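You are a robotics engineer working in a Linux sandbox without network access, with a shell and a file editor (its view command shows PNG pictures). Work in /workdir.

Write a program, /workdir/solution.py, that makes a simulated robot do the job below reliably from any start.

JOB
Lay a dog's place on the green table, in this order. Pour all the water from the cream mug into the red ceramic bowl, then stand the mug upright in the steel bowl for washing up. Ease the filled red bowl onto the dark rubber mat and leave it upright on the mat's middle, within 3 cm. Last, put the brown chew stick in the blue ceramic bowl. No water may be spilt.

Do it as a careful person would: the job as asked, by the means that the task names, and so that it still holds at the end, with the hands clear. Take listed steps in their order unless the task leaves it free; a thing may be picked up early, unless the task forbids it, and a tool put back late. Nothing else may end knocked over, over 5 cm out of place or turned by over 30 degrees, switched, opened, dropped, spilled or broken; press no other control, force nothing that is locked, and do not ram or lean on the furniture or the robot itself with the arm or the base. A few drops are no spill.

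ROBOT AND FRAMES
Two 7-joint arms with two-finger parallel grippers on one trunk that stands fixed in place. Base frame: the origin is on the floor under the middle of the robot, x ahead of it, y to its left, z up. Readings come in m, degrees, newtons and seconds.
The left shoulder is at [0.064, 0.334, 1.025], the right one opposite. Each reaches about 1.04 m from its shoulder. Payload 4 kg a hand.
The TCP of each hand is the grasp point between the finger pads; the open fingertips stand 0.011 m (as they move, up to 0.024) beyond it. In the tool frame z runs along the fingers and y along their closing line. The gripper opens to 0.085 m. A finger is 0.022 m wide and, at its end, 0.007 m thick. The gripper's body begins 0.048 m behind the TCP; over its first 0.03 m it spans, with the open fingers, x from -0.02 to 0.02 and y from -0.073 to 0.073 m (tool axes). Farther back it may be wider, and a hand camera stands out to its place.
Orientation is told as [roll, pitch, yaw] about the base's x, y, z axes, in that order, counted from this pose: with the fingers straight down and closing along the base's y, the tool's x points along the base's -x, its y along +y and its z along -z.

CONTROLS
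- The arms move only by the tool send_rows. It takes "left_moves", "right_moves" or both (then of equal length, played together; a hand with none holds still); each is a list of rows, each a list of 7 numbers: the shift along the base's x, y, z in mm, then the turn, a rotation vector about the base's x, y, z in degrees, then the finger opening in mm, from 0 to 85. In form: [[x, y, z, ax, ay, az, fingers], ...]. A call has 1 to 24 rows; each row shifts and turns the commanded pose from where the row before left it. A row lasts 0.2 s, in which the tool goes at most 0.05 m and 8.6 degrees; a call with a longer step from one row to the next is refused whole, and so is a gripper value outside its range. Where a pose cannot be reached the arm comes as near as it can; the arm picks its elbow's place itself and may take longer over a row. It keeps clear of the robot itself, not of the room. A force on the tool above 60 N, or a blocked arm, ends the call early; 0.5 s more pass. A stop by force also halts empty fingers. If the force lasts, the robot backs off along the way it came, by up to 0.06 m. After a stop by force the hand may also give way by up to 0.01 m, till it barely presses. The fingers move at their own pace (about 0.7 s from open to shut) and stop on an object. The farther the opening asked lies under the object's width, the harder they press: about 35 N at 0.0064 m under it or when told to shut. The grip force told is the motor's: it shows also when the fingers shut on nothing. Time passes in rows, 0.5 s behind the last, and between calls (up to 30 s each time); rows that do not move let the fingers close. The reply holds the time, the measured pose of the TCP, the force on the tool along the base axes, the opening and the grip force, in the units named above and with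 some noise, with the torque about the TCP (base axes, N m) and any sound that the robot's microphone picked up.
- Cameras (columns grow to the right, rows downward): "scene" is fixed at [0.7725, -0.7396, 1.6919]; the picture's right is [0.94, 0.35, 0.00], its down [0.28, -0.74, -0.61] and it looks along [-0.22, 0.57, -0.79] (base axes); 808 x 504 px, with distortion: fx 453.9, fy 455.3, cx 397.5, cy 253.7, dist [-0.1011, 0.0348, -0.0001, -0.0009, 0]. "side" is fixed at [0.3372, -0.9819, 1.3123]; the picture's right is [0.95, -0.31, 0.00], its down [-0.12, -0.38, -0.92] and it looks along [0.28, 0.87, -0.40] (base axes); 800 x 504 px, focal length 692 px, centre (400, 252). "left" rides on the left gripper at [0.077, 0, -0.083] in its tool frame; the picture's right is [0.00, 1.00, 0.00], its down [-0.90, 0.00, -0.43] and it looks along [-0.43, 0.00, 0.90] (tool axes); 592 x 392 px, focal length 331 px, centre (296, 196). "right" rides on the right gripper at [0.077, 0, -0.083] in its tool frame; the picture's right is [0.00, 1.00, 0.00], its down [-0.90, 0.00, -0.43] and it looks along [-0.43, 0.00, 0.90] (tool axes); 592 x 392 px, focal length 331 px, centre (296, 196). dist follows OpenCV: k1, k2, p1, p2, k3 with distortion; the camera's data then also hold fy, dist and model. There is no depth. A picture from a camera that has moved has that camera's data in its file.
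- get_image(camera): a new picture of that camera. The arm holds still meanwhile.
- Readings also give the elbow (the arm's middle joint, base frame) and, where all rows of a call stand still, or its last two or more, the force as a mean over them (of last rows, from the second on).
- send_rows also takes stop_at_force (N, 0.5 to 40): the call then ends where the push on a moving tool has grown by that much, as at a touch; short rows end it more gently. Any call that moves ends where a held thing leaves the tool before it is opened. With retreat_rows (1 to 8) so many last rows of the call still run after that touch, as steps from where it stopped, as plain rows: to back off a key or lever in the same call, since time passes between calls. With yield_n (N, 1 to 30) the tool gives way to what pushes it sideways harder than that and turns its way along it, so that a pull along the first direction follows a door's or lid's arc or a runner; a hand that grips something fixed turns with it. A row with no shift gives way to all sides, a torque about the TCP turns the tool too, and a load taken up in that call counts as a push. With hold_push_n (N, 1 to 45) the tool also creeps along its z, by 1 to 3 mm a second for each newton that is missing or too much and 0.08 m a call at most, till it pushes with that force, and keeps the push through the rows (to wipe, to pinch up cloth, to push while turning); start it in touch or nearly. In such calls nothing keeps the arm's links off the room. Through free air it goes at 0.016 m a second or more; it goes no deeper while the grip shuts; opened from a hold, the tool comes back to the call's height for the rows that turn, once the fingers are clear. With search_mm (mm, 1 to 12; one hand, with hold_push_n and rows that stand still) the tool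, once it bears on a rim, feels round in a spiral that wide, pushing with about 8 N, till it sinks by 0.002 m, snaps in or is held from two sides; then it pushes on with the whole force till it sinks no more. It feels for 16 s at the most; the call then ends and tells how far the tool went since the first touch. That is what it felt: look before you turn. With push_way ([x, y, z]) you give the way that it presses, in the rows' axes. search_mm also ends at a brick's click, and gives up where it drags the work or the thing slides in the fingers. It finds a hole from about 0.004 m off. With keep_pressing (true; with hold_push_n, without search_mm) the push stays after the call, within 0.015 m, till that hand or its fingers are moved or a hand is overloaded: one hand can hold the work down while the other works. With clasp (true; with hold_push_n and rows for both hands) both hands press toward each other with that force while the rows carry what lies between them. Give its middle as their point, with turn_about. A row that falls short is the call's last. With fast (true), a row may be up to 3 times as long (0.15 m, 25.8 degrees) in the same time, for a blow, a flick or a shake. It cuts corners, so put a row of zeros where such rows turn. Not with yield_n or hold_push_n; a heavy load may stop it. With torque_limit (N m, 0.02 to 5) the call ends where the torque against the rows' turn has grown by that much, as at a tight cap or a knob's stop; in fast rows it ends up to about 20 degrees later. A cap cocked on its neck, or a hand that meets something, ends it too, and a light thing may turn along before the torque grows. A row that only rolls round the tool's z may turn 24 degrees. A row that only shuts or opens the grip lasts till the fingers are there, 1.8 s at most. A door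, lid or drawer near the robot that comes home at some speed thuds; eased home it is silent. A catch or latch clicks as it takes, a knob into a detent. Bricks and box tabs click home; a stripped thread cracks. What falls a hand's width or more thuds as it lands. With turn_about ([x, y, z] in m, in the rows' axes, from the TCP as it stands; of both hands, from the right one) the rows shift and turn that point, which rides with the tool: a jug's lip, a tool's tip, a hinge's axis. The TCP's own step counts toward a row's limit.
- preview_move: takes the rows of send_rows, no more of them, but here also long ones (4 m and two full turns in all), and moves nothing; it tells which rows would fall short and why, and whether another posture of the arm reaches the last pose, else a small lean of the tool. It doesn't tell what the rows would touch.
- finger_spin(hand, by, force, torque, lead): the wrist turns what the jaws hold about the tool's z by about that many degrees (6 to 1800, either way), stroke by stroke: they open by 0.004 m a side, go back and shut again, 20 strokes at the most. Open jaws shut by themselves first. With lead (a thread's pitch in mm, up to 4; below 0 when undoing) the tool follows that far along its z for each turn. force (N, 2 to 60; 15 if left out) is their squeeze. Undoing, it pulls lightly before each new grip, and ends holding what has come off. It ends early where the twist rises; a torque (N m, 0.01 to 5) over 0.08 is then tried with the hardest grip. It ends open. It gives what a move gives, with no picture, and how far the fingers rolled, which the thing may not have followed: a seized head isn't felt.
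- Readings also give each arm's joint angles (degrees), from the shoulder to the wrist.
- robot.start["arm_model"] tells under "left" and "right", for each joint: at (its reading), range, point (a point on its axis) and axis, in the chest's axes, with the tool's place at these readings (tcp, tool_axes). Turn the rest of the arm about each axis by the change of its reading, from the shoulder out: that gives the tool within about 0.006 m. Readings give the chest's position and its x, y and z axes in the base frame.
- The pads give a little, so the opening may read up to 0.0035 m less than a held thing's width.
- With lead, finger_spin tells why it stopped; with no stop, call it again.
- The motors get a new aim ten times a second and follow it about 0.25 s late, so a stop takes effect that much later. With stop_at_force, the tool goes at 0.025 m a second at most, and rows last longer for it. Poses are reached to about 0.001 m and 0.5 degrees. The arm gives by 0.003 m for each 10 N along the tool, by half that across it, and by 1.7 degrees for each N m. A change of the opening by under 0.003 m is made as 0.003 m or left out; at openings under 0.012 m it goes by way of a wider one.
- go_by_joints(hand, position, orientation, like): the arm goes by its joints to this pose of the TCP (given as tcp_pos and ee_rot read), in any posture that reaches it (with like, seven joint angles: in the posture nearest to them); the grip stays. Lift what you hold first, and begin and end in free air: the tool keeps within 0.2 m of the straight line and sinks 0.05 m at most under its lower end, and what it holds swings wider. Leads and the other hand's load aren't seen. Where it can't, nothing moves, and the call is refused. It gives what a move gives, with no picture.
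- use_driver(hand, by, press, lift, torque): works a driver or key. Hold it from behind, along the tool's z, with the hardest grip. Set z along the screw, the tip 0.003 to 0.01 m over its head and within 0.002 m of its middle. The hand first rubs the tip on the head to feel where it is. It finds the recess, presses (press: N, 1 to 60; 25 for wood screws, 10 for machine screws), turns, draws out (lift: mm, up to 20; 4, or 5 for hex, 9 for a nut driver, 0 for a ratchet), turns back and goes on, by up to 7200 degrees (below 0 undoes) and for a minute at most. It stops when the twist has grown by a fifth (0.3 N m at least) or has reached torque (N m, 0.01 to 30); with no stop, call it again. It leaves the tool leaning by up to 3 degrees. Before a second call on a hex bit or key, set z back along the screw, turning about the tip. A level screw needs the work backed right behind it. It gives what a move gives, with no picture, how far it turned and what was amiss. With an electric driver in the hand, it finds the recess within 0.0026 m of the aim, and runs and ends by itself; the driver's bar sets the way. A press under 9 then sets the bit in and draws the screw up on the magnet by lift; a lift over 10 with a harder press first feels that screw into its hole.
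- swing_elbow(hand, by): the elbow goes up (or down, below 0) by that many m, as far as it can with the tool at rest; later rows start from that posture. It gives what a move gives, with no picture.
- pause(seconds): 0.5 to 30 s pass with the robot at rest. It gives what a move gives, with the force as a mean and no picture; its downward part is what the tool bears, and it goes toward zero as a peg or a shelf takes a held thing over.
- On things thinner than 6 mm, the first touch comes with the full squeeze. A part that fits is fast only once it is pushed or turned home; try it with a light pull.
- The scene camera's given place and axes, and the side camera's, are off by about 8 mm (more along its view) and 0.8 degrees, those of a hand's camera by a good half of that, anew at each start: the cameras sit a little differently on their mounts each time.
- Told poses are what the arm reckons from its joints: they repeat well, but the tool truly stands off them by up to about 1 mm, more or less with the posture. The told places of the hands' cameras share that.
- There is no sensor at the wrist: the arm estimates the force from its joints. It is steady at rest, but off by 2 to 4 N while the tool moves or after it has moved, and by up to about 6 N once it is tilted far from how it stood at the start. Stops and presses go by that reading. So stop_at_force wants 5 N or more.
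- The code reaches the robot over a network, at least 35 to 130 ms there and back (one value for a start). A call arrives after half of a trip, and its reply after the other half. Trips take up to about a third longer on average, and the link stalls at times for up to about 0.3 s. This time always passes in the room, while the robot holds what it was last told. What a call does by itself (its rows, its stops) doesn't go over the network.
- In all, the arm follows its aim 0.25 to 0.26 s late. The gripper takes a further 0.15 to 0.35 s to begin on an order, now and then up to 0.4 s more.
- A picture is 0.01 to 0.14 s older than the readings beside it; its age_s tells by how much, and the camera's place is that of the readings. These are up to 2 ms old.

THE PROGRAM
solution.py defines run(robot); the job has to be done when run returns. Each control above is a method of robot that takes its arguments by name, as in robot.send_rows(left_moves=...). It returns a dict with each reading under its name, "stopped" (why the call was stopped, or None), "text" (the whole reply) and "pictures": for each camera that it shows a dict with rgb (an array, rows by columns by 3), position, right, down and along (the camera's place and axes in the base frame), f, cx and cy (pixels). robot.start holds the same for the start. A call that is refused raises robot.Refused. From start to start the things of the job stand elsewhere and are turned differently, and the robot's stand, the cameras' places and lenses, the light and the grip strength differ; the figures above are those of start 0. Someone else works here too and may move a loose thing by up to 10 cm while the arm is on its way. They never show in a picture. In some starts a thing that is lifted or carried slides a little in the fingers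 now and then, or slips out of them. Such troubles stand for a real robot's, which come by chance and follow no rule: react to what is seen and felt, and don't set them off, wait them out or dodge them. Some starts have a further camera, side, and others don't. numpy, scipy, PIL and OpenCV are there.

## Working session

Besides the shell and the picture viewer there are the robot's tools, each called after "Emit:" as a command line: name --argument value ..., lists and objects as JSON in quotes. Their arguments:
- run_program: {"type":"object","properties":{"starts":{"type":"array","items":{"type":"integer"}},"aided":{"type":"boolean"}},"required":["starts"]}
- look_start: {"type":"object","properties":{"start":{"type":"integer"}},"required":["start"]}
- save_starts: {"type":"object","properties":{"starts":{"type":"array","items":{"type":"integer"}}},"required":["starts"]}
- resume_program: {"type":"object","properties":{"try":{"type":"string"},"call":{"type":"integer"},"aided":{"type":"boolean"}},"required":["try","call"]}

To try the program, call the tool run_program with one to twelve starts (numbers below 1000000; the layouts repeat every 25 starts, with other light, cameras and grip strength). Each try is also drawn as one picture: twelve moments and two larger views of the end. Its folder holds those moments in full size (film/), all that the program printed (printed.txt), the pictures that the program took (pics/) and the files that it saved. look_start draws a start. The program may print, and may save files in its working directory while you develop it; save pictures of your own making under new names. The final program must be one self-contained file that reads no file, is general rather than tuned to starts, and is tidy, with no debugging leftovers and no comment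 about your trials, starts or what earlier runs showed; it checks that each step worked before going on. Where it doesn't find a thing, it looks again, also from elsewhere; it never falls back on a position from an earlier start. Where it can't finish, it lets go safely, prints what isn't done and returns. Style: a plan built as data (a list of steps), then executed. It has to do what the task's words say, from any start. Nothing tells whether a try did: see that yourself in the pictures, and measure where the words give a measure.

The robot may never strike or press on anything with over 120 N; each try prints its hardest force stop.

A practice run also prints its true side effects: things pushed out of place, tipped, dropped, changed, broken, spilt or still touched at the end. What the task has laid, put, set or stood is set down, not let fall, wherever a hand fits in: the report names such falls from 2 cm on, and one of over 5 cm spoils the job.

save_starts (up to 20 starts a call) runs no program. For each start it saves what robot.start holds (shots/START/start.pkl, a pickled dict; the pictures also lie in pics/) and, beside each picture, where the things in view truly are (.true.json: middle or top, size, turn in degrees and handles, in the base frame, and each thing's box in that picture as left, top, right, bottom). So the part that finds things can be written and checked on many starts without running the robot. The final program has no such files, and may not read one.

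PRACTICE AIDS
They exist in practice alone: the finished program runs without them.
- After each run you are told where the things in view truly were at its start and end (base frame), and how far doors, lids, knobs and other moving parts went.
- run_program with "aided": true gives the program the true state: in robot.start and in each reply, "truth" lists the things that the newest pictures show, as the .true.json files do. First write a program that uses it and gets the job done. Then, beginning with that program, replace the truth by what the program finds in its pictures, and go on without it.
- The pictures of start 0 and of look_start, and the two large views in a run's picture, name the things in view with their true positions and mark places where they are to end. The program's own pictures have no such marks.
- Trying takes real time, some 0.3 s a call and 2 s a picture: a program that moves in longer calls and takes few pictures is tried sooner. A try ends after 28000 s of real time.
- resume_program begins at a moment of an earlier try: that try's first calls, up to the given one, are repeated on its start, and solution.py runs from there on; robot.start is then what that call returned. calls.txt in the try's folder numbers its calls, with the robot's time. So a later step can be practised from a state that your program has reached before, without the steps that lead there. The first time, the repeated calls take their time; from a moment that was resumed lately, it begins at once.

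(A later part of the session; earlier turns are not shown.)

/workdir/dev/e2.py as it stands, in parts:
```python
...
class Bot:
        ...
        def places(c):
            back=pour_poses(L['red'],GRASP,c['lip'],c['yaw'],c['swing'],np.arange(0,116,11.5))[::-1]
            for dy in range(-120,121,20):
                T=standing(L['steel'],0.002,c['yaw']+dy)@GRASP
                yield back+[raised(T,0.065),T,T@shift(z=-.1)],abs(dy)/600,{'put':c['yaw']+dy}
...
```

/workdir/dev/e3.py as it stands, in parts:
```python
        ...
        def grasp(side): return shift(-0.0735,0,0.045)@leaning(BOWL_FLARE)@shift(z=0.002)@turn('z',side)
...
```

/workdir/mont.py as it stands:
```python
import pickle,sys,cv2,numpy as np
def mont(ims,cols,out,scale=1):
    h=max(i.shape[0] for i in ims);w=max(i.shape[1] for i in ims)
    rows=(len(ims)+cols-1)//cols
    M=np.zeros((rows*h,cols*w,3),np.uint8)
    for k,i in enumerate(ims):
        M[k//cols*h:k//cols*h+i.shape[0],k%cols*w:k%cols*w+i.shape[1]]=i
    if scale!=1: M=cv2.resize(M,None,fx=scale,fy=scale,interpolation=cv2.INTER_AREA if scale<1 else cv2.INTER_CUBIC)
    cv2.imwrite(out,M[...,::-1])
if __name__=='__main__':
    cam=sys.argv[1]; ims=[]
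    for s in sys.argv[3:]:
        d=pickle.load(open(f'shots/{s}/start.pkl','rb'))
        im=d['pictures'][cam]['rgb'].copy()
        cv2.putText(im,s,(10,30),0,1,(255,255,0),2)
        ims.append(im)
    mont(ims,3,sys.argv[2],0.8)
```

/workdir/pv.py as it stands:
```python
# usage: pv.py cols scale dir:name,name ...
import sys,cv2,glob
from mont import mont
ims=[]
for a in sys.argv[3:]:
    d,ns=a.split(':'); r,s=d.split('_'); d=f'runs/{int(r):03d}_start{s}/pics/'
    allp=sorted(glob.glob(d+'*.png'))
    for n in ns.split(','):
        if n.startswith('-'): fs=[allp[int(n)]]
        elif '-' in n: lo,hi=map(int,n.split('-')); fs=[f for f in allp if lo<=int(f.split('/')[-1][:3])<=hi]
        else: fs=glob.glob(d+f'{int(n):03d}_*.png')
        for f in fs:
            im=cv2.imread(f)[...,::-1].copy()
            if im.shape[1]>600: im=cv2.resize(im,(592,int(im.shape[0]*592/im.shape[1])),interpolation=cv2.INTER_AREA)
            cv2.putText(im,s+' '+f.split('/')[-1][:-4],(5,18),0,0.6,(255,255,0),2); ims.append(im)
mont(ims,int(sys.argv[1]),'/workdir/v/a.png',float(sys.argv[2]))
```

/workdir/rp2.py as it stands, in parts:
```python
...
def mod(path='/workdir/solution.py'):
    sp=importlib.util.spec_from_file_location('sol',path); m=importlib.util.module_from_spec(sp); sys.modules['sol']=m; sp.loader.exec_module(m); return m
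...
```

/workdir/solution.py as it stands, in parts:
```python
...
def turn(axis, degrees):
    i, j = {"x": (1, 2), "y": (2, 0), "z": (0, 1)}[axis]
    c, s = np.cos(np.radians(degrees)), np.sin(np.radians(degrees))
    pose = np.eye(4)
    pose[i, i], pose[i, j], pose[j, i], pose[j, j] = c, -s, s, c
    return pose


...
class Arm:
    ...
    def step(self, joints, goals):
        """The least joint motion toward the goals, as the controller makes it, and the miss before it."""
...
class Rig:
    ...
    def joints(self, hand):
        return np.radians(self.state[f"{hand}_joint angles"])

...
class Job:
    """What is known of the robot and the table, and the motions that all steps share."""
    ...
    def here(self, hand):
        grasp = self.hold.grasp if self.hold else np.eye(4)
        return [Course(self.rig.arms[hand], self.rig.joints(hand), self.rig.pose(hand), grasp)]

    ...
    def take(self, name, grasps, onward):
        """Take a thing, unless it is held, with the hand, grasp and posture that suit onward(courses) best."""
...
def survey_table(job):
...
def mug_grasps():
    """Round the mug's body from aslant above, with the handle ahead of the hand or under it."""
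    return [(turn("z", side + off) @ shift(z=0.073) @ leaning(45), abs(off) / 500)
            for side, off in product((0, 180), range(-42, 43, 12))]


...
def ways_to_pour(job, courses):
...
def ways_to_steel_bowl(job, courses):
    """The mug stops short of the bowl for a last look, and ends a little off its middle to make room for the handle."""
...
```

Emit:
run_program --starts '[70000,70101,70202,70304,70405,70510,70611,70715,70816,70917,71019,71122]'

```text
start 70000: the program ran to its end; ended at 339 s after 181 calls; force stops 0; side effects: none; picture: runs/046_start70000/film.png
truly, at the start (base frame, m): mug middle [0.488, -0.396, 0.847], turned -39.0 degrees; dog bowl middle [0.67, -0.305, 0.822], turned 180.0 degrees; dog bowl middle [0.78, -0.055, 0.824], turned 180.0 degrees; counter mat middle [0.56, -0.075, 0.801], turned -90.0 degrees; chew stick middle [0.912, -0.417, 0.807], turned -149.0 degrees; dog bowl middle [0.891, -0.257, 0.822], turned 70.0 degrees; bath front flap middle [0.378, -0.591, 0.801], turned to -0.0 degrees (shut 0.0, open 88.0); coat mask pail handle middle [0.629, 0.12, 0.937], turned to 42.3 degrees (shut -100.0, open 100.0)
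truly, at the end (base frame, m): mug middle [0.794, -0.053, 0.851], turned 13.0 degrees; dog bowl middle [0.564, -0.071, 0.824], turned -179.0 degrees; dog bowl middle [0.78, -0.055, 0.824], turned 180.0 degrees; counter mat middle [0.56, -0.075, 0.801], turned -90.0 degrees; chew stick middle [0.892, -0.257, 0.824], turned -149.0 degrees; dog bowl middle [0.891, -0.257, 0.822], turned 70.0 degrees; bath front flap middle [0.378, -0.591, 0.801], turned to -0.0 degrees (shut 0.0, open 88.0)
truly, parts that move: bath front flap turns from 0 (shut) to 88 (open) degrees: -0 at the start, -0 to -0 on the way, -0 at the end; coat mask pail handle turns from -100 (shut) to 100 (open) degrees: 42.3 at the start, 42.3 to 42.3 on the way, 42.3 at the end; coat balm pail handle turns from -100 (shut) to 100 (open) degrees: 100 at the start, 100 to 100 on the way, 100 at the end
look over the table with the hands clear
pour the water into the red bowl
stand the mug in the steel bowl
look over the table with the hands clear
ease the red bowl onto the mat
look over the table with the hands clear
put the stick in the blue bowl
look over the table with the hands clear
the dog's place is laid

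start 70101: the program ran to its end; ended at 344 s after 180 calls; force stops 0; side effects: none; picture: runs/046_start70101/film.png
truly, at the start (base frame, m): mug middle [0.406, -0.036, 0.847], turned -85.0 degrees; dog bowl middle [0.589, -0.088, 0.822], turned -56.0 degrees; dog bowl middle [0.705, 0.19, 0.824], turned 180.0 degrees; counter mat middle [0.485, 0.17, 0.801], turned -90.0 degrees; chew stick middle [0.832, -0.172, 0.807], turned 65.0 degrees; dog bowl middle [0.822, -0.014, 0.822], turned 96.0 degrees; coat mask pail handle middle [0.554, 0.365, 0.937], turned to 42.3 degrees (shut -100.0, open 100.0); coat mask pail middle [0.54, 0.4, 0.856], turned -158.0 degrees
truly, at the end (base frame, m): mug middle [0.717, 0.187, 0.851], turned -24.0 degrees; dog bowl middle [0.487, 0.168, 0.824], turned -49.0 degrees; dog bowl middle [0.705, 0.19, 0.824], turned 180.0 degrees; counter mat middle [0.485, 0.17, 0.801], turned -90.0 degrees; chew stick middle [0.822, -0.014, 0.824], turned 67.0 degrees; dog bowl middle [0.822, -0.013, 0.822], turned 96.0 degrees; coat mask pail handle middle [0.554, 0.365, 0.937], turned to 42.3 degrees (shut -100.0, open 100.0); bath front flap middle [0.378, -0.541, 0.801], turned to -0.0 degrees (shut 0.0, open 88.0)
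truly, parts that move: coat mask pail handle turns from -100 (shut) to 100 (open) degrees: 42.3 at the start, 42.3 to 42.3 on the way, 42.3 at the end; bath front flap turns from 0 (shut) to 88 (open) degrees: -0 at the start, -0 to -0 on the way, -0 at the end; coat balm pail handle turns from -100 (shut) to 100 (open) degrees: 100 at the start, 100 to 100 on the way, 100 at the end
look over the table with the hands clear
pour the water into the red bowl
stand the mug in the steel bowl
look over the table with the hands clear
ease the red bowl onto the mat
look over the table with the hands clear
put the stick in the blue bowl
look over the table with the hands clear
the dog's place is laid

start 70202: the program ran to its end; ended at 396 s after 221 calls; force stops 0; side effects: none; picture: runs/046_start70202/film.png
truly, at the start (base frame, m): mug middle [0.349, -0.208, 0.847], turned -180.0 degrees; dog bowl middle [0.535, -0.174, 0.822], turned 81.0 degrees; dog bowl middle [0.64, 0.14, 0.824], turned -180.0 degrees; counter mat middle [0.403, 0.086, 0.801], turned -95.0 degrees; chew stick middle [0.799, -0.218, 0.807], turned 37.0 degrees; dog bowl middle [0.71, -0.03, 0.822], turned -180.0 degrees; coat mask pail handle middle [0.489, 0.315, 0.937], turned to 42.3 degrees (shut -100.0, open 100.0)
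truly, at the end (base frame, m): mug middle [0.631, 0.132, 0.851], turned -142.0 degrees; dog bowl middle [0.402, 0.086, 0.824], turned 84.0 degrees; dog bowl middle [0.64, 0.14, 0.824], turned -180.0 degrees; counter mat middle [0.403, 0.086, 0.801], turned -95.0 degrees; chew stick middle [0.709, -0.029, 0.825], turned 37.0 degrees; dog bowl middle [0.71, -0.03, 0.822], turned 180.0 degrees; coat mask pail handle middle [0.489, 0.315, 0.937], turned to 42.3 degrees (shut -100.0, open 100.0); shampoo bottle middle [0.09, -0.675, 0.876], turned -180.0 degrees; bath front flap middle [0.428, -0.591, 0.801], turned to -0.0 degrees (shut 0.0, open 88.0); coat mask pail middle [0.475, 0.35, 0.856], turned -158.0 degrees
truly, parts that move: coat mask pail handle turns from -100 (shut) to 100 (open) degrees: 42.3 at the start, 42.3 to 42.3 on the way, 42.3 at the end; bath front flap turns from 0 (shut) to 88 (open) degrees: -0 at the start, -0 to -0 on the way, -0 at the end; coat balm pail handle turns from -100 (shut) to 100 (open) degrees: 100 at the start, 100 to 100 on the way, 100 at the end
look over the table with the hands clear
pour the water into the red bowl
  setback: the mug is sliding out of the fingers
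look over the table with the hands clear
pour the water into the red bowl
stand the mug in the steel bowl
look over the table with the hands clear
ease the red bowl onto the mat
look over the table with the hands clear
put the stick in the blue bowl
look over the table with the hands clear
the dog's place is laid

start 70304: the program ran to its end; ended at 420 s after 227 calls; force stops 0; side effects: none; picture: runs/046_start70304/film.png
truly, at the start (base frame, m): mug middle [0.428, -0.062, 0.847], turned -90.0 degrees; dog bowl middle [0.591, -0.041, 0.822], turned -1.0 degrees; dog bowl middle [0.73, 0.186, 0.824], turned 180.0 degrees; counter mat middle [0.51, 0.166, 0.801], turned -90.0 degrees; chew stick middle [0.799, -0.157, 0.807], turned -102.0 degrees; dog bowl middle [0.8, 0.016, 0.822], turned 180.0 degrees; coat mask pail handle middle [0.579, 0.361, 0.937], turned to 42.3 degrees (shut -100.0, open 100.0)
truly, at the end (base frame, m): mug middle [0.742, 0.179, 0.851], turned -41.0 degrees; dog bowl middle [0.509, 0.165, 0.824], turned -3.0 degrees; dog bowl middle [0.73, 0.186, 0.824], turned 180.0 degrees; counter mat middle [0.51, 0.166, 0.801], turned -90.0 degrees; chew stick middle [0.799, 0.017, 0.824], turned -100.0 degrees; dog bowl middle [0.8, 0.016, 0.822], turned 180.0 degrees; coat mask pail handle middle [0.579, 0.361, 0.937], turned to 42.3 degrees (shut -100.0, open 100.0); bath front flap middle [0.328, -0.641, 0.801], turned to -0.0 degrees (shut 0.0, open 88.0)
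truly, parts that move: coat mask pail handle turns from -100 (shut) to 100 (open) degrees: 42.3 at the start, 42.3 to 42.3 on the way, 42.3 at the end; bath front flap turns from 0 (shut) to 88 (open) degrees: -0 at the start, -0 to -0 on the way, -0 at the end; coat balm pail handle turns from -100 (shut) to 100 (open) degrees: 100 at the start, 100 to 100 on the way, 100 at the end
look over the table with the hands clear
pour the water into the red bowl
  setback: no way was found to pour with this grasp
look over the table with the hands clear
pour the water into the red bowl
stand the mug in the steel bowl
look over the table with the hands clear
ease the red bowl onto the mat
look over the table with the hands clear
put the stick in the blue bowl
look over the table with the hands clear
the dog's place is laid

start 70405: the program ran to its end; ended at 333 s after 174 calls; force stops 0; side effects: none; picture: runs/046_start70405/film.png
truly, at the start (base frame, m): mug middle [0.433, -0.045, 0.847], turned -115.0 degrees; dog bowl middle [0.62, 0.034, 0.822], turned -180.0 degrees; dog bowl middle [0.73, 0.284, 0.824], turned -180.0 degrees; counter mat middle [0.51, 0.264, 0.801], turned -90.0 degrees; chew stick middle [0.788, -0.035, 0.807], turned 54.0 degrees; dog bowl middle [0.8, 0.114, 0.822], turned -180.0 degrees
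truly, at the end (base frame, m): mug middle [0.734, 0.274, 0.851], turned -88.0 degrees; dog bowl middle [0.509, 0.266, 0.824], turned -175.0 degrees; dog bowl middle [0.73, 0.284, 0.824], turned 180.0 degrees; counter mat middle [0.51, 0.264, 0.801], turned -90.0 degrees; chew stick middle [0.797, 0.114, 0.824], turned 39.0 degrees; dog bowl middle [0.8, 0.114, 0.822], turned -180.0 degrees; coat mask pail handle middle [0.579, 0.459, 0.937], turned to 42.3 degrees (shut -100.0, open 100.0); bath front flap middle [0.328, -0.591, 0.801], turned to -0.0 degrees (shut 0.0, open 88.0)
truly, parts that move: bath front flap turns from 0 (shut) to 88 (open) degrees: -0 at the start, -0 to -0 on the way, -0 at the end; coat mask pail handle turns from -100 (shut) to 100 (open) degrees: 42.3 at the start, 42.3 to 42.3 on the way, 42.3 at the end; coat balm pail handle turns from -100 (shut) to 100 (open) degrees: 100 at the start, 100 to 100 on the way, 100 at the end
look over the table with the hands clear
pour the water into the red bowl
stand the mug in the steel bowl
look over the table with the hands clear
ease the red bowl onto the mat
look over the table with the hands clear
put the stick in the blue bowl
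look over the table with the hands clear
the dog's place is laid

start 70510: the program ran to its end; ended at 339 s after 184 calls; force stops 0; side effects: none; picture: runs/046_start70510/film.png
truly, at the start (base frame, m): mug middle [0.459, -0.113, 0.847], turned -177.0 degrees; dog bowl middle [0.636, -0.037, 0.822], turned 169.0 degrees; dog bowl middle [0.73, 0.203, 0.824], turned 180.0 degrees; counter mat middle [0.51, 0.183, 0.801], turned -90.0 degrees; chew stick middle [0.83, -0.135, 0.807], turned 112.0 degrees; dog bowl middle [0.862, 0.022, 0.822], turned 91.0 degrees; coat mask pail handle middle [0.579, 0.378, 0.937], turned to 42.3 degrees (shut -100.0, open 100.0); coat mask pail middle [0.565, 0.413, 0.856], turned -158.0 degrees
truly, at the end (base frame, m): mug middle [0.718, 0.199, 0.851], turned -172.0 degrees; dog bowl middle [0.509, 0.18, 0.824], turned 165.0 degrees; dog bowl middle [0.73, 0.203, 0.824], turned 180.0 degrees; counter mat middle [0.51, 0.183, 0.801], turned -90.0 degrees; chew stick middle [0.858, 0.021, 0.824], turned 112.0 degrees; dog bowl middle [0.859, 0.023, 0.822], turned 91.0 degrees; coat mask pail handle middle [0.579, 0.378, 0.937], turned to 42.3 degrees (shut -100.0, open 100.0); bath front flap middle [0.328, -0.591, 0.801], turned to -0.0 degrees (shut 0.0, open 88.0)
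truly, parts that move: coat mask pail handle turns from -100 (shut) to 100 (open) degrees: 42.3 at the start, 42.3 to 42.3 on the way, 42.3 at the end; bath front flap turns from 0 (shut) to 88 (open) degrees: -0 at the start, -0 to -0 on the way, -0 at the end; coat balm pail handle turns from -100 (shut) to 100 (open) degrees: 100 at the start, 100 to 100 on the way, 100 at the end
look over the table with the hands clear
pour the water into the red bowl
stand the mug in the steel bowl
look over the table with the hands clear
ease the red bowl onto the mat
look over the table with the hands clear
put the stick in the blue bowl
look over the table with the hands clear
the dog's place is laid

start 70611: the program ran to its end; ended at 330 s after 184 calls; force stops 0; side effects: none; picture: runs/046_start70611/film.png
truly, at the start (base frame, m): mug middle [0.426, -0.039, 0.847], turned 0.0 degrees; dog bowl middle [0.597, -0.163, 0.822], turned -84.0 degrees; dog bowl middle [0.73, 0.16, 0.824], turned 180.0 degrees; counter mat middle [0.51, 0.14, 0.801], turned -90.0 degrees; chew stick middle [0.752, -0.194, 0.807], turned -115.0 degrees; dog bowl middle [0.779, -0.018, 0.822], turned -174.0 degrees; coat mask pail handle middle [0.579, 0.335, 0.937], turned to 42.3 degrees (shut -100.0, open 100.0); coat mask pail middle [0.565, 0.37, 0.856], turned -158.0 degrees
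truly, at the end (base frame, m): mug middle [0.739, 0.15, 0.851], turned -37.0 degrees; dog bowl middle [0.511, 0.14, 0.824], turned -90.0 degrees; dog bowl middle [0.73, 0.16, 0.824], turned 180.0 degrees; counter mat middle [0.51, 0.14, 0.801], turned -90.0 degrees; chew stick middle [0.779, -0.018, 0.824], turned -145.0 degrees; dog bowl middle [0.779, -0.018, 0.822], turned -174.0 degrees; bath front flap middle [0.328, -0.641, 0.801], turned to -0.0 degrees (shut 0.0, open 88.0); coat mask pail handle middle [0.579, 0.335, 0.937], turned to 42.3 degrees (shut -100.0, open 100.0)
truly, parts that move: coat mask pail handle turns from -100 (shut) to 100 (open) degrees: 42.3 at the start, 42.3 to 42.3 on the way, 42.3 at the end; bath front flap turns from 0 (shut) to 88 (open) degrees: -0 at the start, -0 to -0 on the way, -0 at the end; coat balm pail handle turns from -100 (shut) to 100 (open) degrees: 100 at the start, 100 to 100 on the way, 100 at the end
look over the table with the hands clear
pour the water into the red bowl
stand the mug in the steel bowl
look over the table with the hands clear
ease the red bowl onto the mat
look over the table with the hands clear
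put the stick in the blue bowl
look over the table with the hands clear
the dog's place is laid

start 70715: the program ran to its end; ended at 331 s after 181 calls; force stops 0; side effects: none; picture: runs/046_start70715/film.png
truly, at the start (base frame, m): mug middle [0.46, -0.317, 0.847], turned -101.0 degrees; dog bowl middle [0.62, -0.191, 0.822], turned 180.0 degrees; dog bowl middle [0.73, 0.059, 0.824], turned 180.0 degrees; counter mat middle [0.51, 0.039, 0.801], turned -90.0 degrees; chew stick middle [0.768, -0.315, 0.807], turned -112.0 degrees; dog bowl middle [0.8, -0.111, 0.822], turned 180.0 degrees; coat mask pail handle middle [0.579, 0.234, 0.937], turned to 42.3 degrees (shut -100.0, open 100.0); coat mask pail middle [0.565, 0.269, 0.856], turned -158.0 degrees; folding grooming table middle [0.648, 0.059, 0.4], turned 180.0 degrees; coat balm pail handle middle [0.871, 0.223, 0.904], turned to 100.0 degrees (shut -100.0, open 100.0)
truly, at the end (base frame, m): mug middle [0.731, 0.045, 0.851], turned -82.0 degrees; dog bowl middle [0.51, 0.04, 0.824], turned -175.0 degrees; dog bowl middle [0.73, 0.059, 0.824], turned 180.0 degrees; counter mat middle [0.51, 0.039, 0.801], turned -90.0 degrees; chew stick middle [0.798, -0.112, 0.825], turned -126.0 degrees; dog bowl middle [0.8, -0.111, 0.822], turned 180.0 degrees; bath front flap middle [0.328, -0.641, 0.801], turned to -0.0 degrees (shut 0.0, open 88.0)
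truly, parts that move: coat mask pail handle turns from -100 (shut) to 100 (open) degrees: 42.3 at the start, 42.3 to 42.3 on the way, 42.3 at the end; coat balm pail handle turns from -100 (shut) to 100 (open) degrees: 100 at the start, 100 to 100 on the way, 100 at the end; bath front flap turns from 0 (shut) to 88 (open) degrees: -0 at the start, -0 to -0 on the way, -0 at the end
look over the table with the hands clear
pour the water into the red bowl
stand the mug in the steel bowl
look over the table with the hands clear
ease the red bowl onto the mat
look over the table with the hands clear
put the stick in the blue bowl
look over the table with the hands clear
the dog's place is laid

start 70816: the program ran to its end; ended at 344 s after 187 calls; force stops 0; side effects: none; picture: runs/046_start70816/film.png
truly, at the start (base frame, m): mug middle [0.441, -0.126, 0.847], turned -106.0 degrees; dog bowl middle [0.596, -0.06, 0.822], turned 180.0 degrees; dog bowl middle [0.706, 0.19, 0.824], turned 180.0 degrees; counter mat middle [0.486, 0.17, 0.801], turned -90.0 degrees; chew stick middle [0.765, -0.185, 0.807], turned 92.0 degrees; dog bowl middle [0.798, -0.006, 0.822], turned -80.0 degrees; coat mask pail handle middle [0.555, 0.365, 0.937], turned to 42.3 degrees (shut -100.0, open 100.0); coat mask pail middle [0.541, 0.4, 0.856], turned -158.0 degrees; folding grooming table middle [0.624, 0.19, 0.4], turned 180.0 degrees
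truly, at the end (base frame, m): mug middle [0.704, 0.175, 0.851], turned -111.0 degrees; dog bowl middle [0.485, 0.17, 0.824], turned 180.0 degrees; dog bowl middle [0.706, 0.19, 0.824], turned 180.0 degrees; counter mat middle [0.486, 0.17, 0.801], turned -90.0 degrees; chew stick middle [0.799, -0.006, 0.825], turned 136.0 degrees; dog bowl middle [0.798, -0.006, 0.822], turned -80.0 degrees; shampoo bottle middle [0.14, -0.625, 0.876], turned 180.0 degrees; coat mask pail handle middle [0.555, 0.365, 0.937], turned to 42.3 degrees (shut -100.0, open 100.0); bath salts box middle [0.1, -0.715, 0.873], turned 180.0 degrees
truly, parts that move: coat mask pail handle turns from -100 (shut) to 100 (open) degrees: 42.3 at the start, 42.3 to 42.3 on the way, 42.3 at the end; coat balm pail handle turns from -100 (shut) to 100 (open) degrees: 100 at the start, 100 to 100 on the way, 100 at the end; bath front flap turns from 0 (shut) to 88 (open) degrees: -0 at the start, -0 to -0 on the way, -0 at the end
look over the table with the hands clear
pour the water into the red bowl
stand the mug in the steel bowl
look over the table with the hands clear
ease the red bowl onto the mat
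look over the table with the hands clear
put the stick in the blue bowl
look over the table with the hands clear
the dog's place is laid

start 70917: the program ran to its end; ended at 350 s after 185 calls; force stops 0; side effects: none; picture: runs/046_start70917/film.png
truly, at the start (base frame, m): mug middle [0.455, -0.156, 0.847], turned -101.0 degrees; dog bowl middle [0.61, -0.12, 0.822], turned -92.0 degrees; dog bowl middle [0.73, 0.17, 0.824], turned 180.0 degrees; counter mat middle [0.51, 0.15, 0.801], turned -90.0 degrees; chew stick middle [0.848, -0.188, 0.807], turned 143.0 degrees; dog bowl middle [0.826, -0.035, 0.822], turned 18.0 degrees; coat mask pail handle middle [0.579, 0.345, 0.937], turned to 42.3 degrees (shut -100.0, open 100.0)
truly, at the end (base frame, m): mug middle [0.74, 0.161, 0.851], turned -41.0 degrees; dog bowl middle [0.51, 0.15, 0.824], turned -93.0 degrees; dog bowl middle [0.73, 0.17, 0.824], turned 180.0 degrees; counter mat middle [0.51, 0.15, 0.801], turned -90.0 degrees; chew stick middle [0.826, -0.035, 0.824], turned 172.0 degrees; dog bowl middle [0.826, -0.035, 0.822], turned 18.0 degrees; coat mask pail handle middle [0.579, 0.345, 0.937], turned to 42.3 degrees (shut -100.0, open 100.0); bath front flap middle [0.328, -0.641, 0.801], turned to -0.0 degrees (shut 0.0, open 88.0)
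truly, parts that move: coat mask pail handle turns from -100 (shut) to 100 (open) degrees: 42.3 at the start, 42.3 to 42.3 on the way, 42.3 at the end; bath front flap turns from 0 (shut) to 88 (open) degrees: -0 at the start, -0 to -0 on the way, -0 at the end; coat balm pail handle turns from -100 (shut) to 100 (open) degrees: 100 at the start, 100 to 100 on the way, 100 at the end
look over the table with the hands clear
pour the water into the red bowl
stand the mug in the steel bowl
look over the table with the hands clear
ease the red bowl onto the mat
look over the table with the hands clear
put the stick in the blue bowl
look over the table with the hands clear
the dog's place is laid

start 71019: the program ran to its end; ended at 341 s after 180 calls; force stops 0; side effects: none; picture: runs/046_start71019/film.png
truly, at the start (base frame, m): mug middle [0.456, -0.165, 0.847], turned -47.0 degrees; dog bowl middle [0.62, -0.046, 0.822], turned 180.0 degrees; dog bowl middle [0.73, 0.204, 0.824], turned 180.0 degrees; counter mat middle [0.51, 0.184, 0.801], turned -90.0 degrees; chew stick middle [0.88, -0.094, 0.807], turned -21.0 degrees; dog bowl middle [0.8, 0.034, 0.822], turned 180.0 degrees; coat mask pail handle middle [0.579, 0.379, 0.937], turned to 42.3 degrees (shut -100.0, open 100.0); coat mask pail middle [0.565, 0.414, 0.856], turned -158.0 degrees
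truly, at the end (base frame, m): mug middle [0.737, 0.191, 0.851], turned -61.0 degrees; dog bowl middle [0.511, 0.183, 0.824], turned -177.0 degrees; dog bowl middle [0.73, 0.204, 0.824], turned 180.0 degrees; counter mat middle [0.51, 0.184, 0.801], turned -90.0 degrees; chew stick middle [0.801, 0.034, 0.824], turned -20.0 degrees; dog bowl middle [0.8, 0.034, 0.822], turned 180.0 degrees; coat mask pail handle middle [0.579, 0.379, 0.937], turned to 42.3 degrees (shut -100.0, open 100.0); bath front flap middle [0.328, -0.591, 0.801], turned to -0.0 degrees (shut 0.0, open 88.0)
truly, parts that move: coat mask pail handle turns from -100 (shut) to 100 (open) degrees: 42.3 at the start, 42.3 to 42.3 on the way, 42.3 at the end; bath front flap turns from 0 (shut) to 88 (open) degrees: -0 at the start, -0 to -0 on the way, -0 at the end; coat balm pail handle turns from -100 (shut) to 100 (open) degrees: 100 at the start, 100 to 100 on the way, 100 at the end
look over the table with the hands clear
pour the water into the red bowl
stand the mug in the steel bowl
look over the table with the hands clear
ease the red bowl onto the mat
look over the table with the hands clear
put the stick in the blue bowl
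look over the table with the hands clear
the dog's place is laid

start 71122: the program ran to its end; ended at 346 s after 188 calls; force stops 0; side effects: none; picture: runs/046_start71122/film.png
truly, at the start (base frame, m): mug middle [0.424, -0.306, 0.847], turned -81.0 degrees; dog bowl middle [0.63, -0.308, 0.822], turned 175.0 degrees; dog bowl middle [0.73, -0.012, 0.824], turned -180.0 degrees; counter mat middle [0.51, -0.032, 0.801], turned -90.0 degrees; chew stick middle [0.81, -0.358, 0.807], turned -52.0 degrees; dog bowl middle [0.8, -0.182, 0.822], turned -180.0 degrees; coat mask pail handle middle [0.579, 0.163, 0.937], turned to 42.3 degrees (shut -100.0, open 100.0); coat mask pail middle [0.565, 0.198, 0.856], turned -158.0 degrees; bath front flap middle [0.328, -0.591, 0.801], turned to -0.0 degrees (shut 0.0, open 88.0)
truly, at the end (base frame, m): mug middle [0.726, -0.025, 0.851], turned -107.0 degrees; dog bowl middle [0.515, -0.032, 0.824], turned 171.0 degrees; dog bowl middle [0.73, -0.012, 0.824], turned 180.0 degrees; counter mat middle [0.51, -0.032, 0.801], turned -90.0 degrees; chew stick middle [0.8, -0.181, 0.825], turned -22.0 degrees; dog bowl middle [0.8, -0.182, 0.822], turned -180.0 degrees; bath front flap middle [0.328, -0.591, 0.801], turned to -0.0 degrees (shut 0.0, open 88.0)
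truly, parts that move: coat mask pail handle turns from -100 (shut) to 100 (open) degrees: 42.3 at the start, 42.3 to 42.3 on the way, 42.3 at the end; bath front flap turns from 0 (shut) to 88 (open) degrees: -0 at the start, -0 to -0 on the way, -0 at the end; coat balm pail handle turns from -100 (shut) to 100 (open) degrees: 100 at the start, 100 to 100 on the way, 100 at the end
look over the table with the hands clear
pour the water into the red bowl
stand the mug in the steel bowl
look over the table with the hands clear
ease the red bowl onto the mat
look over the table with the hands clear
put the stick in the blue bowl
look over the table with the hands clear
the dog's place is laid
```

```bash
cd /workdir; python3 pv.py 4 0.8 $(for s in 70000 70101 70202 70304 70405 70510 70611 70715 70816 70917 71019 71122; do echo -n "46_$s:-1 "; done); cp v/a.png v/c.png; sed -n 14,36p runs/046_start70304/calls.txt | awk '{printf "%s:%s:%s ",$1,$2,substr($4,1,4)}'; echo; python3 pv.py 4 0.7 46_70304:24-38
```

```text
14:32.0:get_ 15:36.2:go_b 16:36.4:get_ 17:36.5:get_ 18:39.7:go_b 19:62.2:go_b 20:64.6:send 21:64.7:get_ 22:67.3:send 23:67.4:get_ 24:69.6:send 25:69.8:get_ 26:71.8:send 27:71.9:get_ 28:73.9:send 29:74.0:get_ 30:75.9:send 31:78.4:send 32:78.5:get_ 33:80.2:send 34:83.2:send 35:84.4:send 36:87.5:send 
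```

View /workdir/v/c.png

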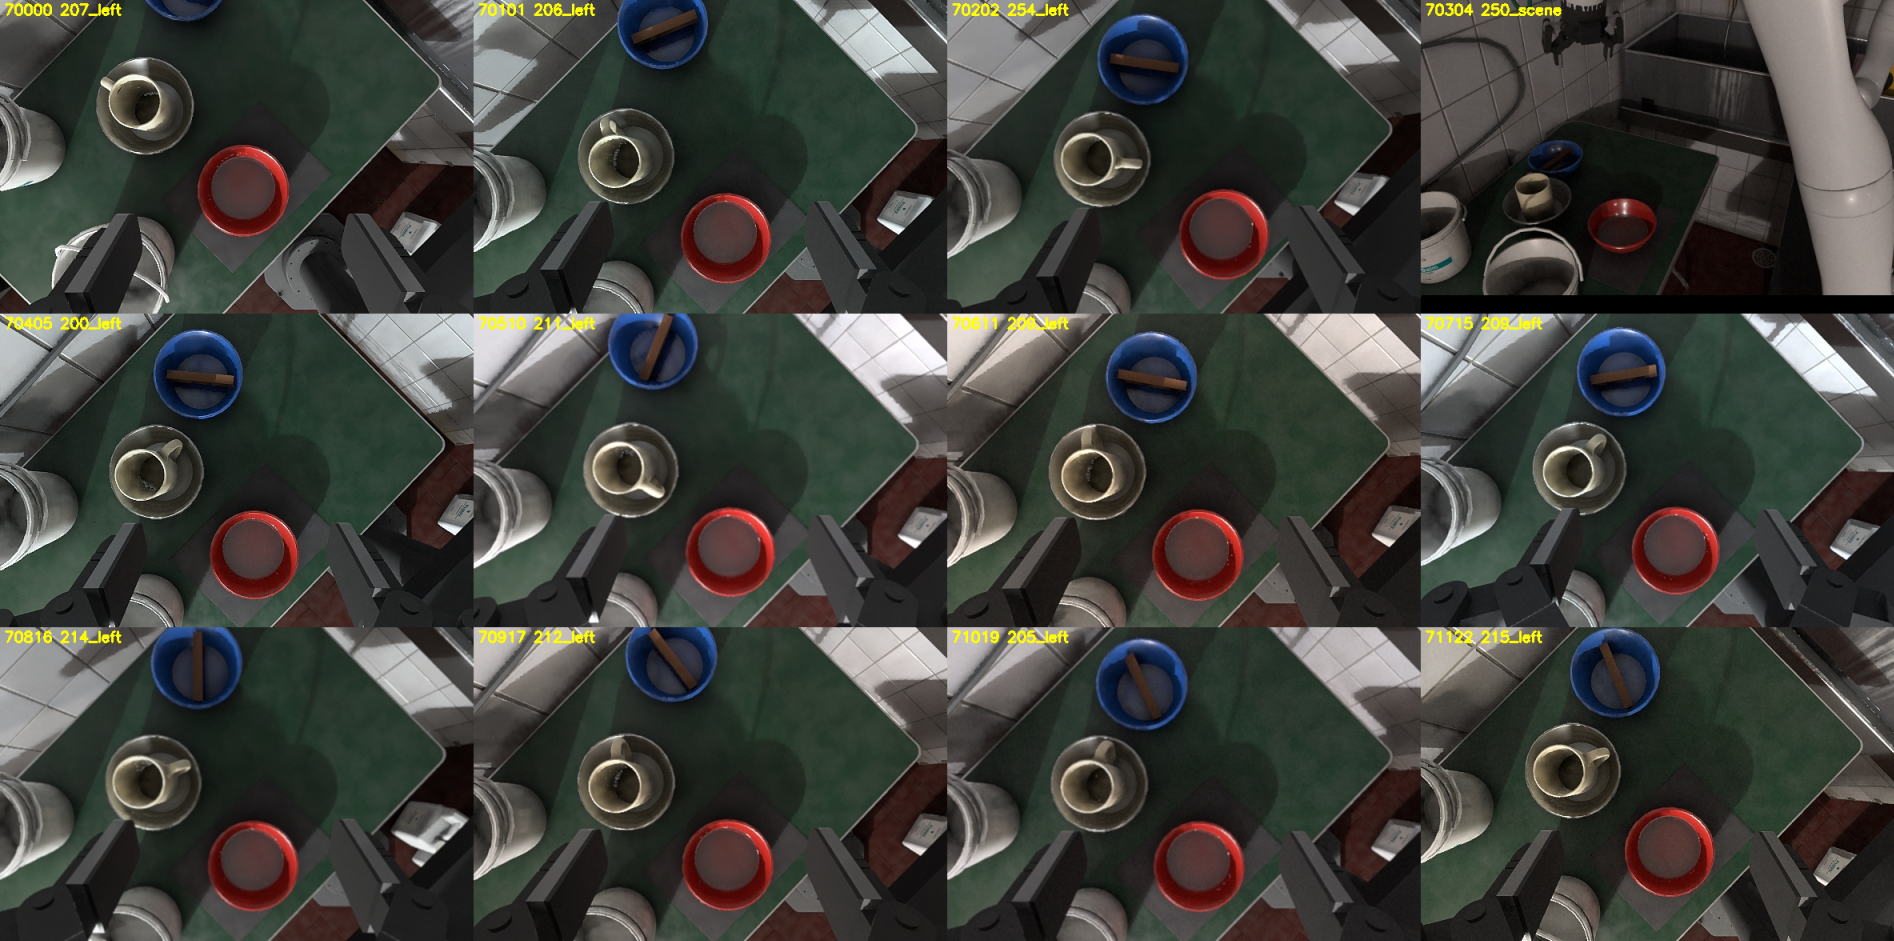

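View /workdir/v/a.png

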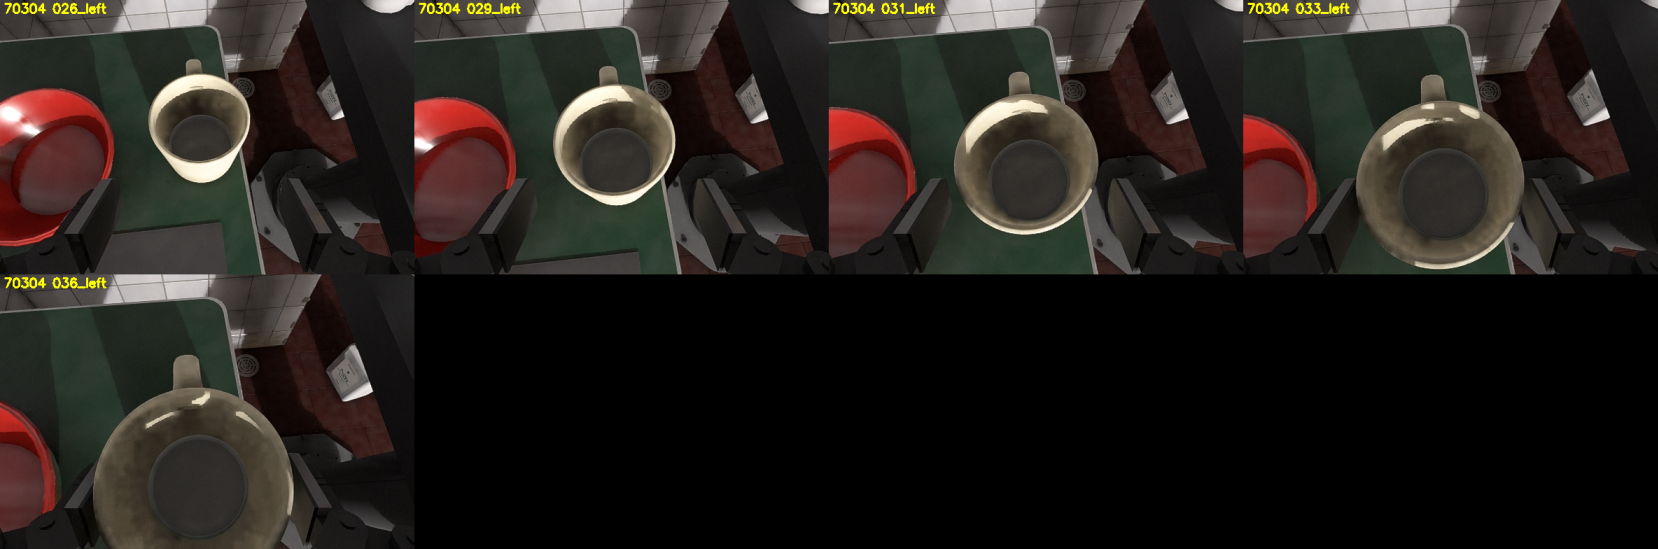

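Emit:
save_starts --starts '[70304]'

```text
shots/70304: start.pkl, pics/000_scene.true.json, pics/000_right.true.json, pics/000_left.true.json, pics/000_side.true.json
```

```bash
cd /workdir && cat > t6.py <<'E'
import io,contextlib,numpy as np
from rp2 import mod,Fake,End
from scipy.spatial.transform import Rotation as R
m=mod('/workdir/solution.py')
class Kin(Fake):
    def send_rows(s,**k):
        hand=[x for x in k if x.endswith('_moves')][0][:-6]; rig=s.job.rig
        pose,q=rig.pose(hand),rig.joints(hand)[None]
        for r in k[hand+'_moves']:
            pose[:3,3]+=np.array(r[:3])/1000; pose[:3,:3]=R.from_rotvec(r[3:6],degrees=True).as_matrix()@pose[:3,:3]
            for _ in range(4): q,_=rig.arms[hand].step(q,pose[None])
        return {hand+'_tcp_pos':pose[:3,3].tolist(),hand+'_ee_rot':R.from_matrix((pose@m.turn('y',180))[:3,:3]).as_euler('xyz',degrees=True).tolist(),
                hand+'_joint angles':np.degrees(q[0]).tolist(),hand+'_opening':max(r[6]/1000,0.078),'stopped':None}
f=Kin('046','70304'); job=f.job=m.Job(f)
b0=m.best
def best(cs,keep):
    r=b0(cs,keep)
    if keep==8: print('planned',[(c.arm.hand,round(c.ease,2),round(c.cost,2)) for c in r[:4]],file=__import__('sys').stderr)
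    return r
m.best=best
with contextlib.redirect_stdout(io.StringIO()):
    m.survey_table(job); job.take('mug',m.mug_grasps(),lambda c:m.ways_to_steel_bowl(job,m.ways_to_pour(job,c)))
h=job.hold; print({n:np.round(p,3).tolist() for n,p in job.eyes.places.items()})
print(h.hand,np.round(h.first_grasp[:3,3],4),np.round(h.grasp[:3,3],4),np.round(np.degrees(job.rig.joints(h.hand))))
cs=m.ways_to_pour(job,job.here(h.hand)); print(len(cs),[round(c.ease,2) for c in b0(cs,5)])
E
timeout 400 python3 t6.py 2>&1 | tail -8
```

```text
planned [('left', np.float64(0.88), 0.03), ('left', np.float64(0.89), 0.1), ('left', np.float64(0.89), 0.12), ('left', np.float64(0.88), 0.12)]
{'steel bowl': [0.728, 0.184, 0.0], 'blue bowl': [0.797, 0.015, 0.0], 'mat': [0.509, 0.166, 89.86], 'red bowl': [0.589, -0.041, 0.0], 'mug': [0.426, -0.045, 270.0], 'stick': [0.797, -0.158, 77.726]}
left [-0.     0.     0.073] [-0.     0.     0.073] [-21.  77. -90. 109.  69.  42.  12.]
8 [np.float64(0.9), np.float64(0.87), np.float64(0.73), np.float64(0.58), np.float64(0.58)]
```

```bash
cd /workdir && cmp solution.py old/final_v6.py && echo unchanged; grep -nE "open\(|pickle|truth|TODO|debug|import os" solution.py; grep -n "print(" solution.py; wc -l solution.py
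```

```text
unchanged
1573:        print(step.name)
1577:            print(f"  setback: {setback}")
1587:            print(f"  setback: {setback}")
1594:        print("the dog's place is laid")
1597:        print(f"giving up: {reason}")
1598:        print("not done: " + "; ".join(step.name for step in PLAN[1:] if not step.done(job)))
1598 solution.py
```

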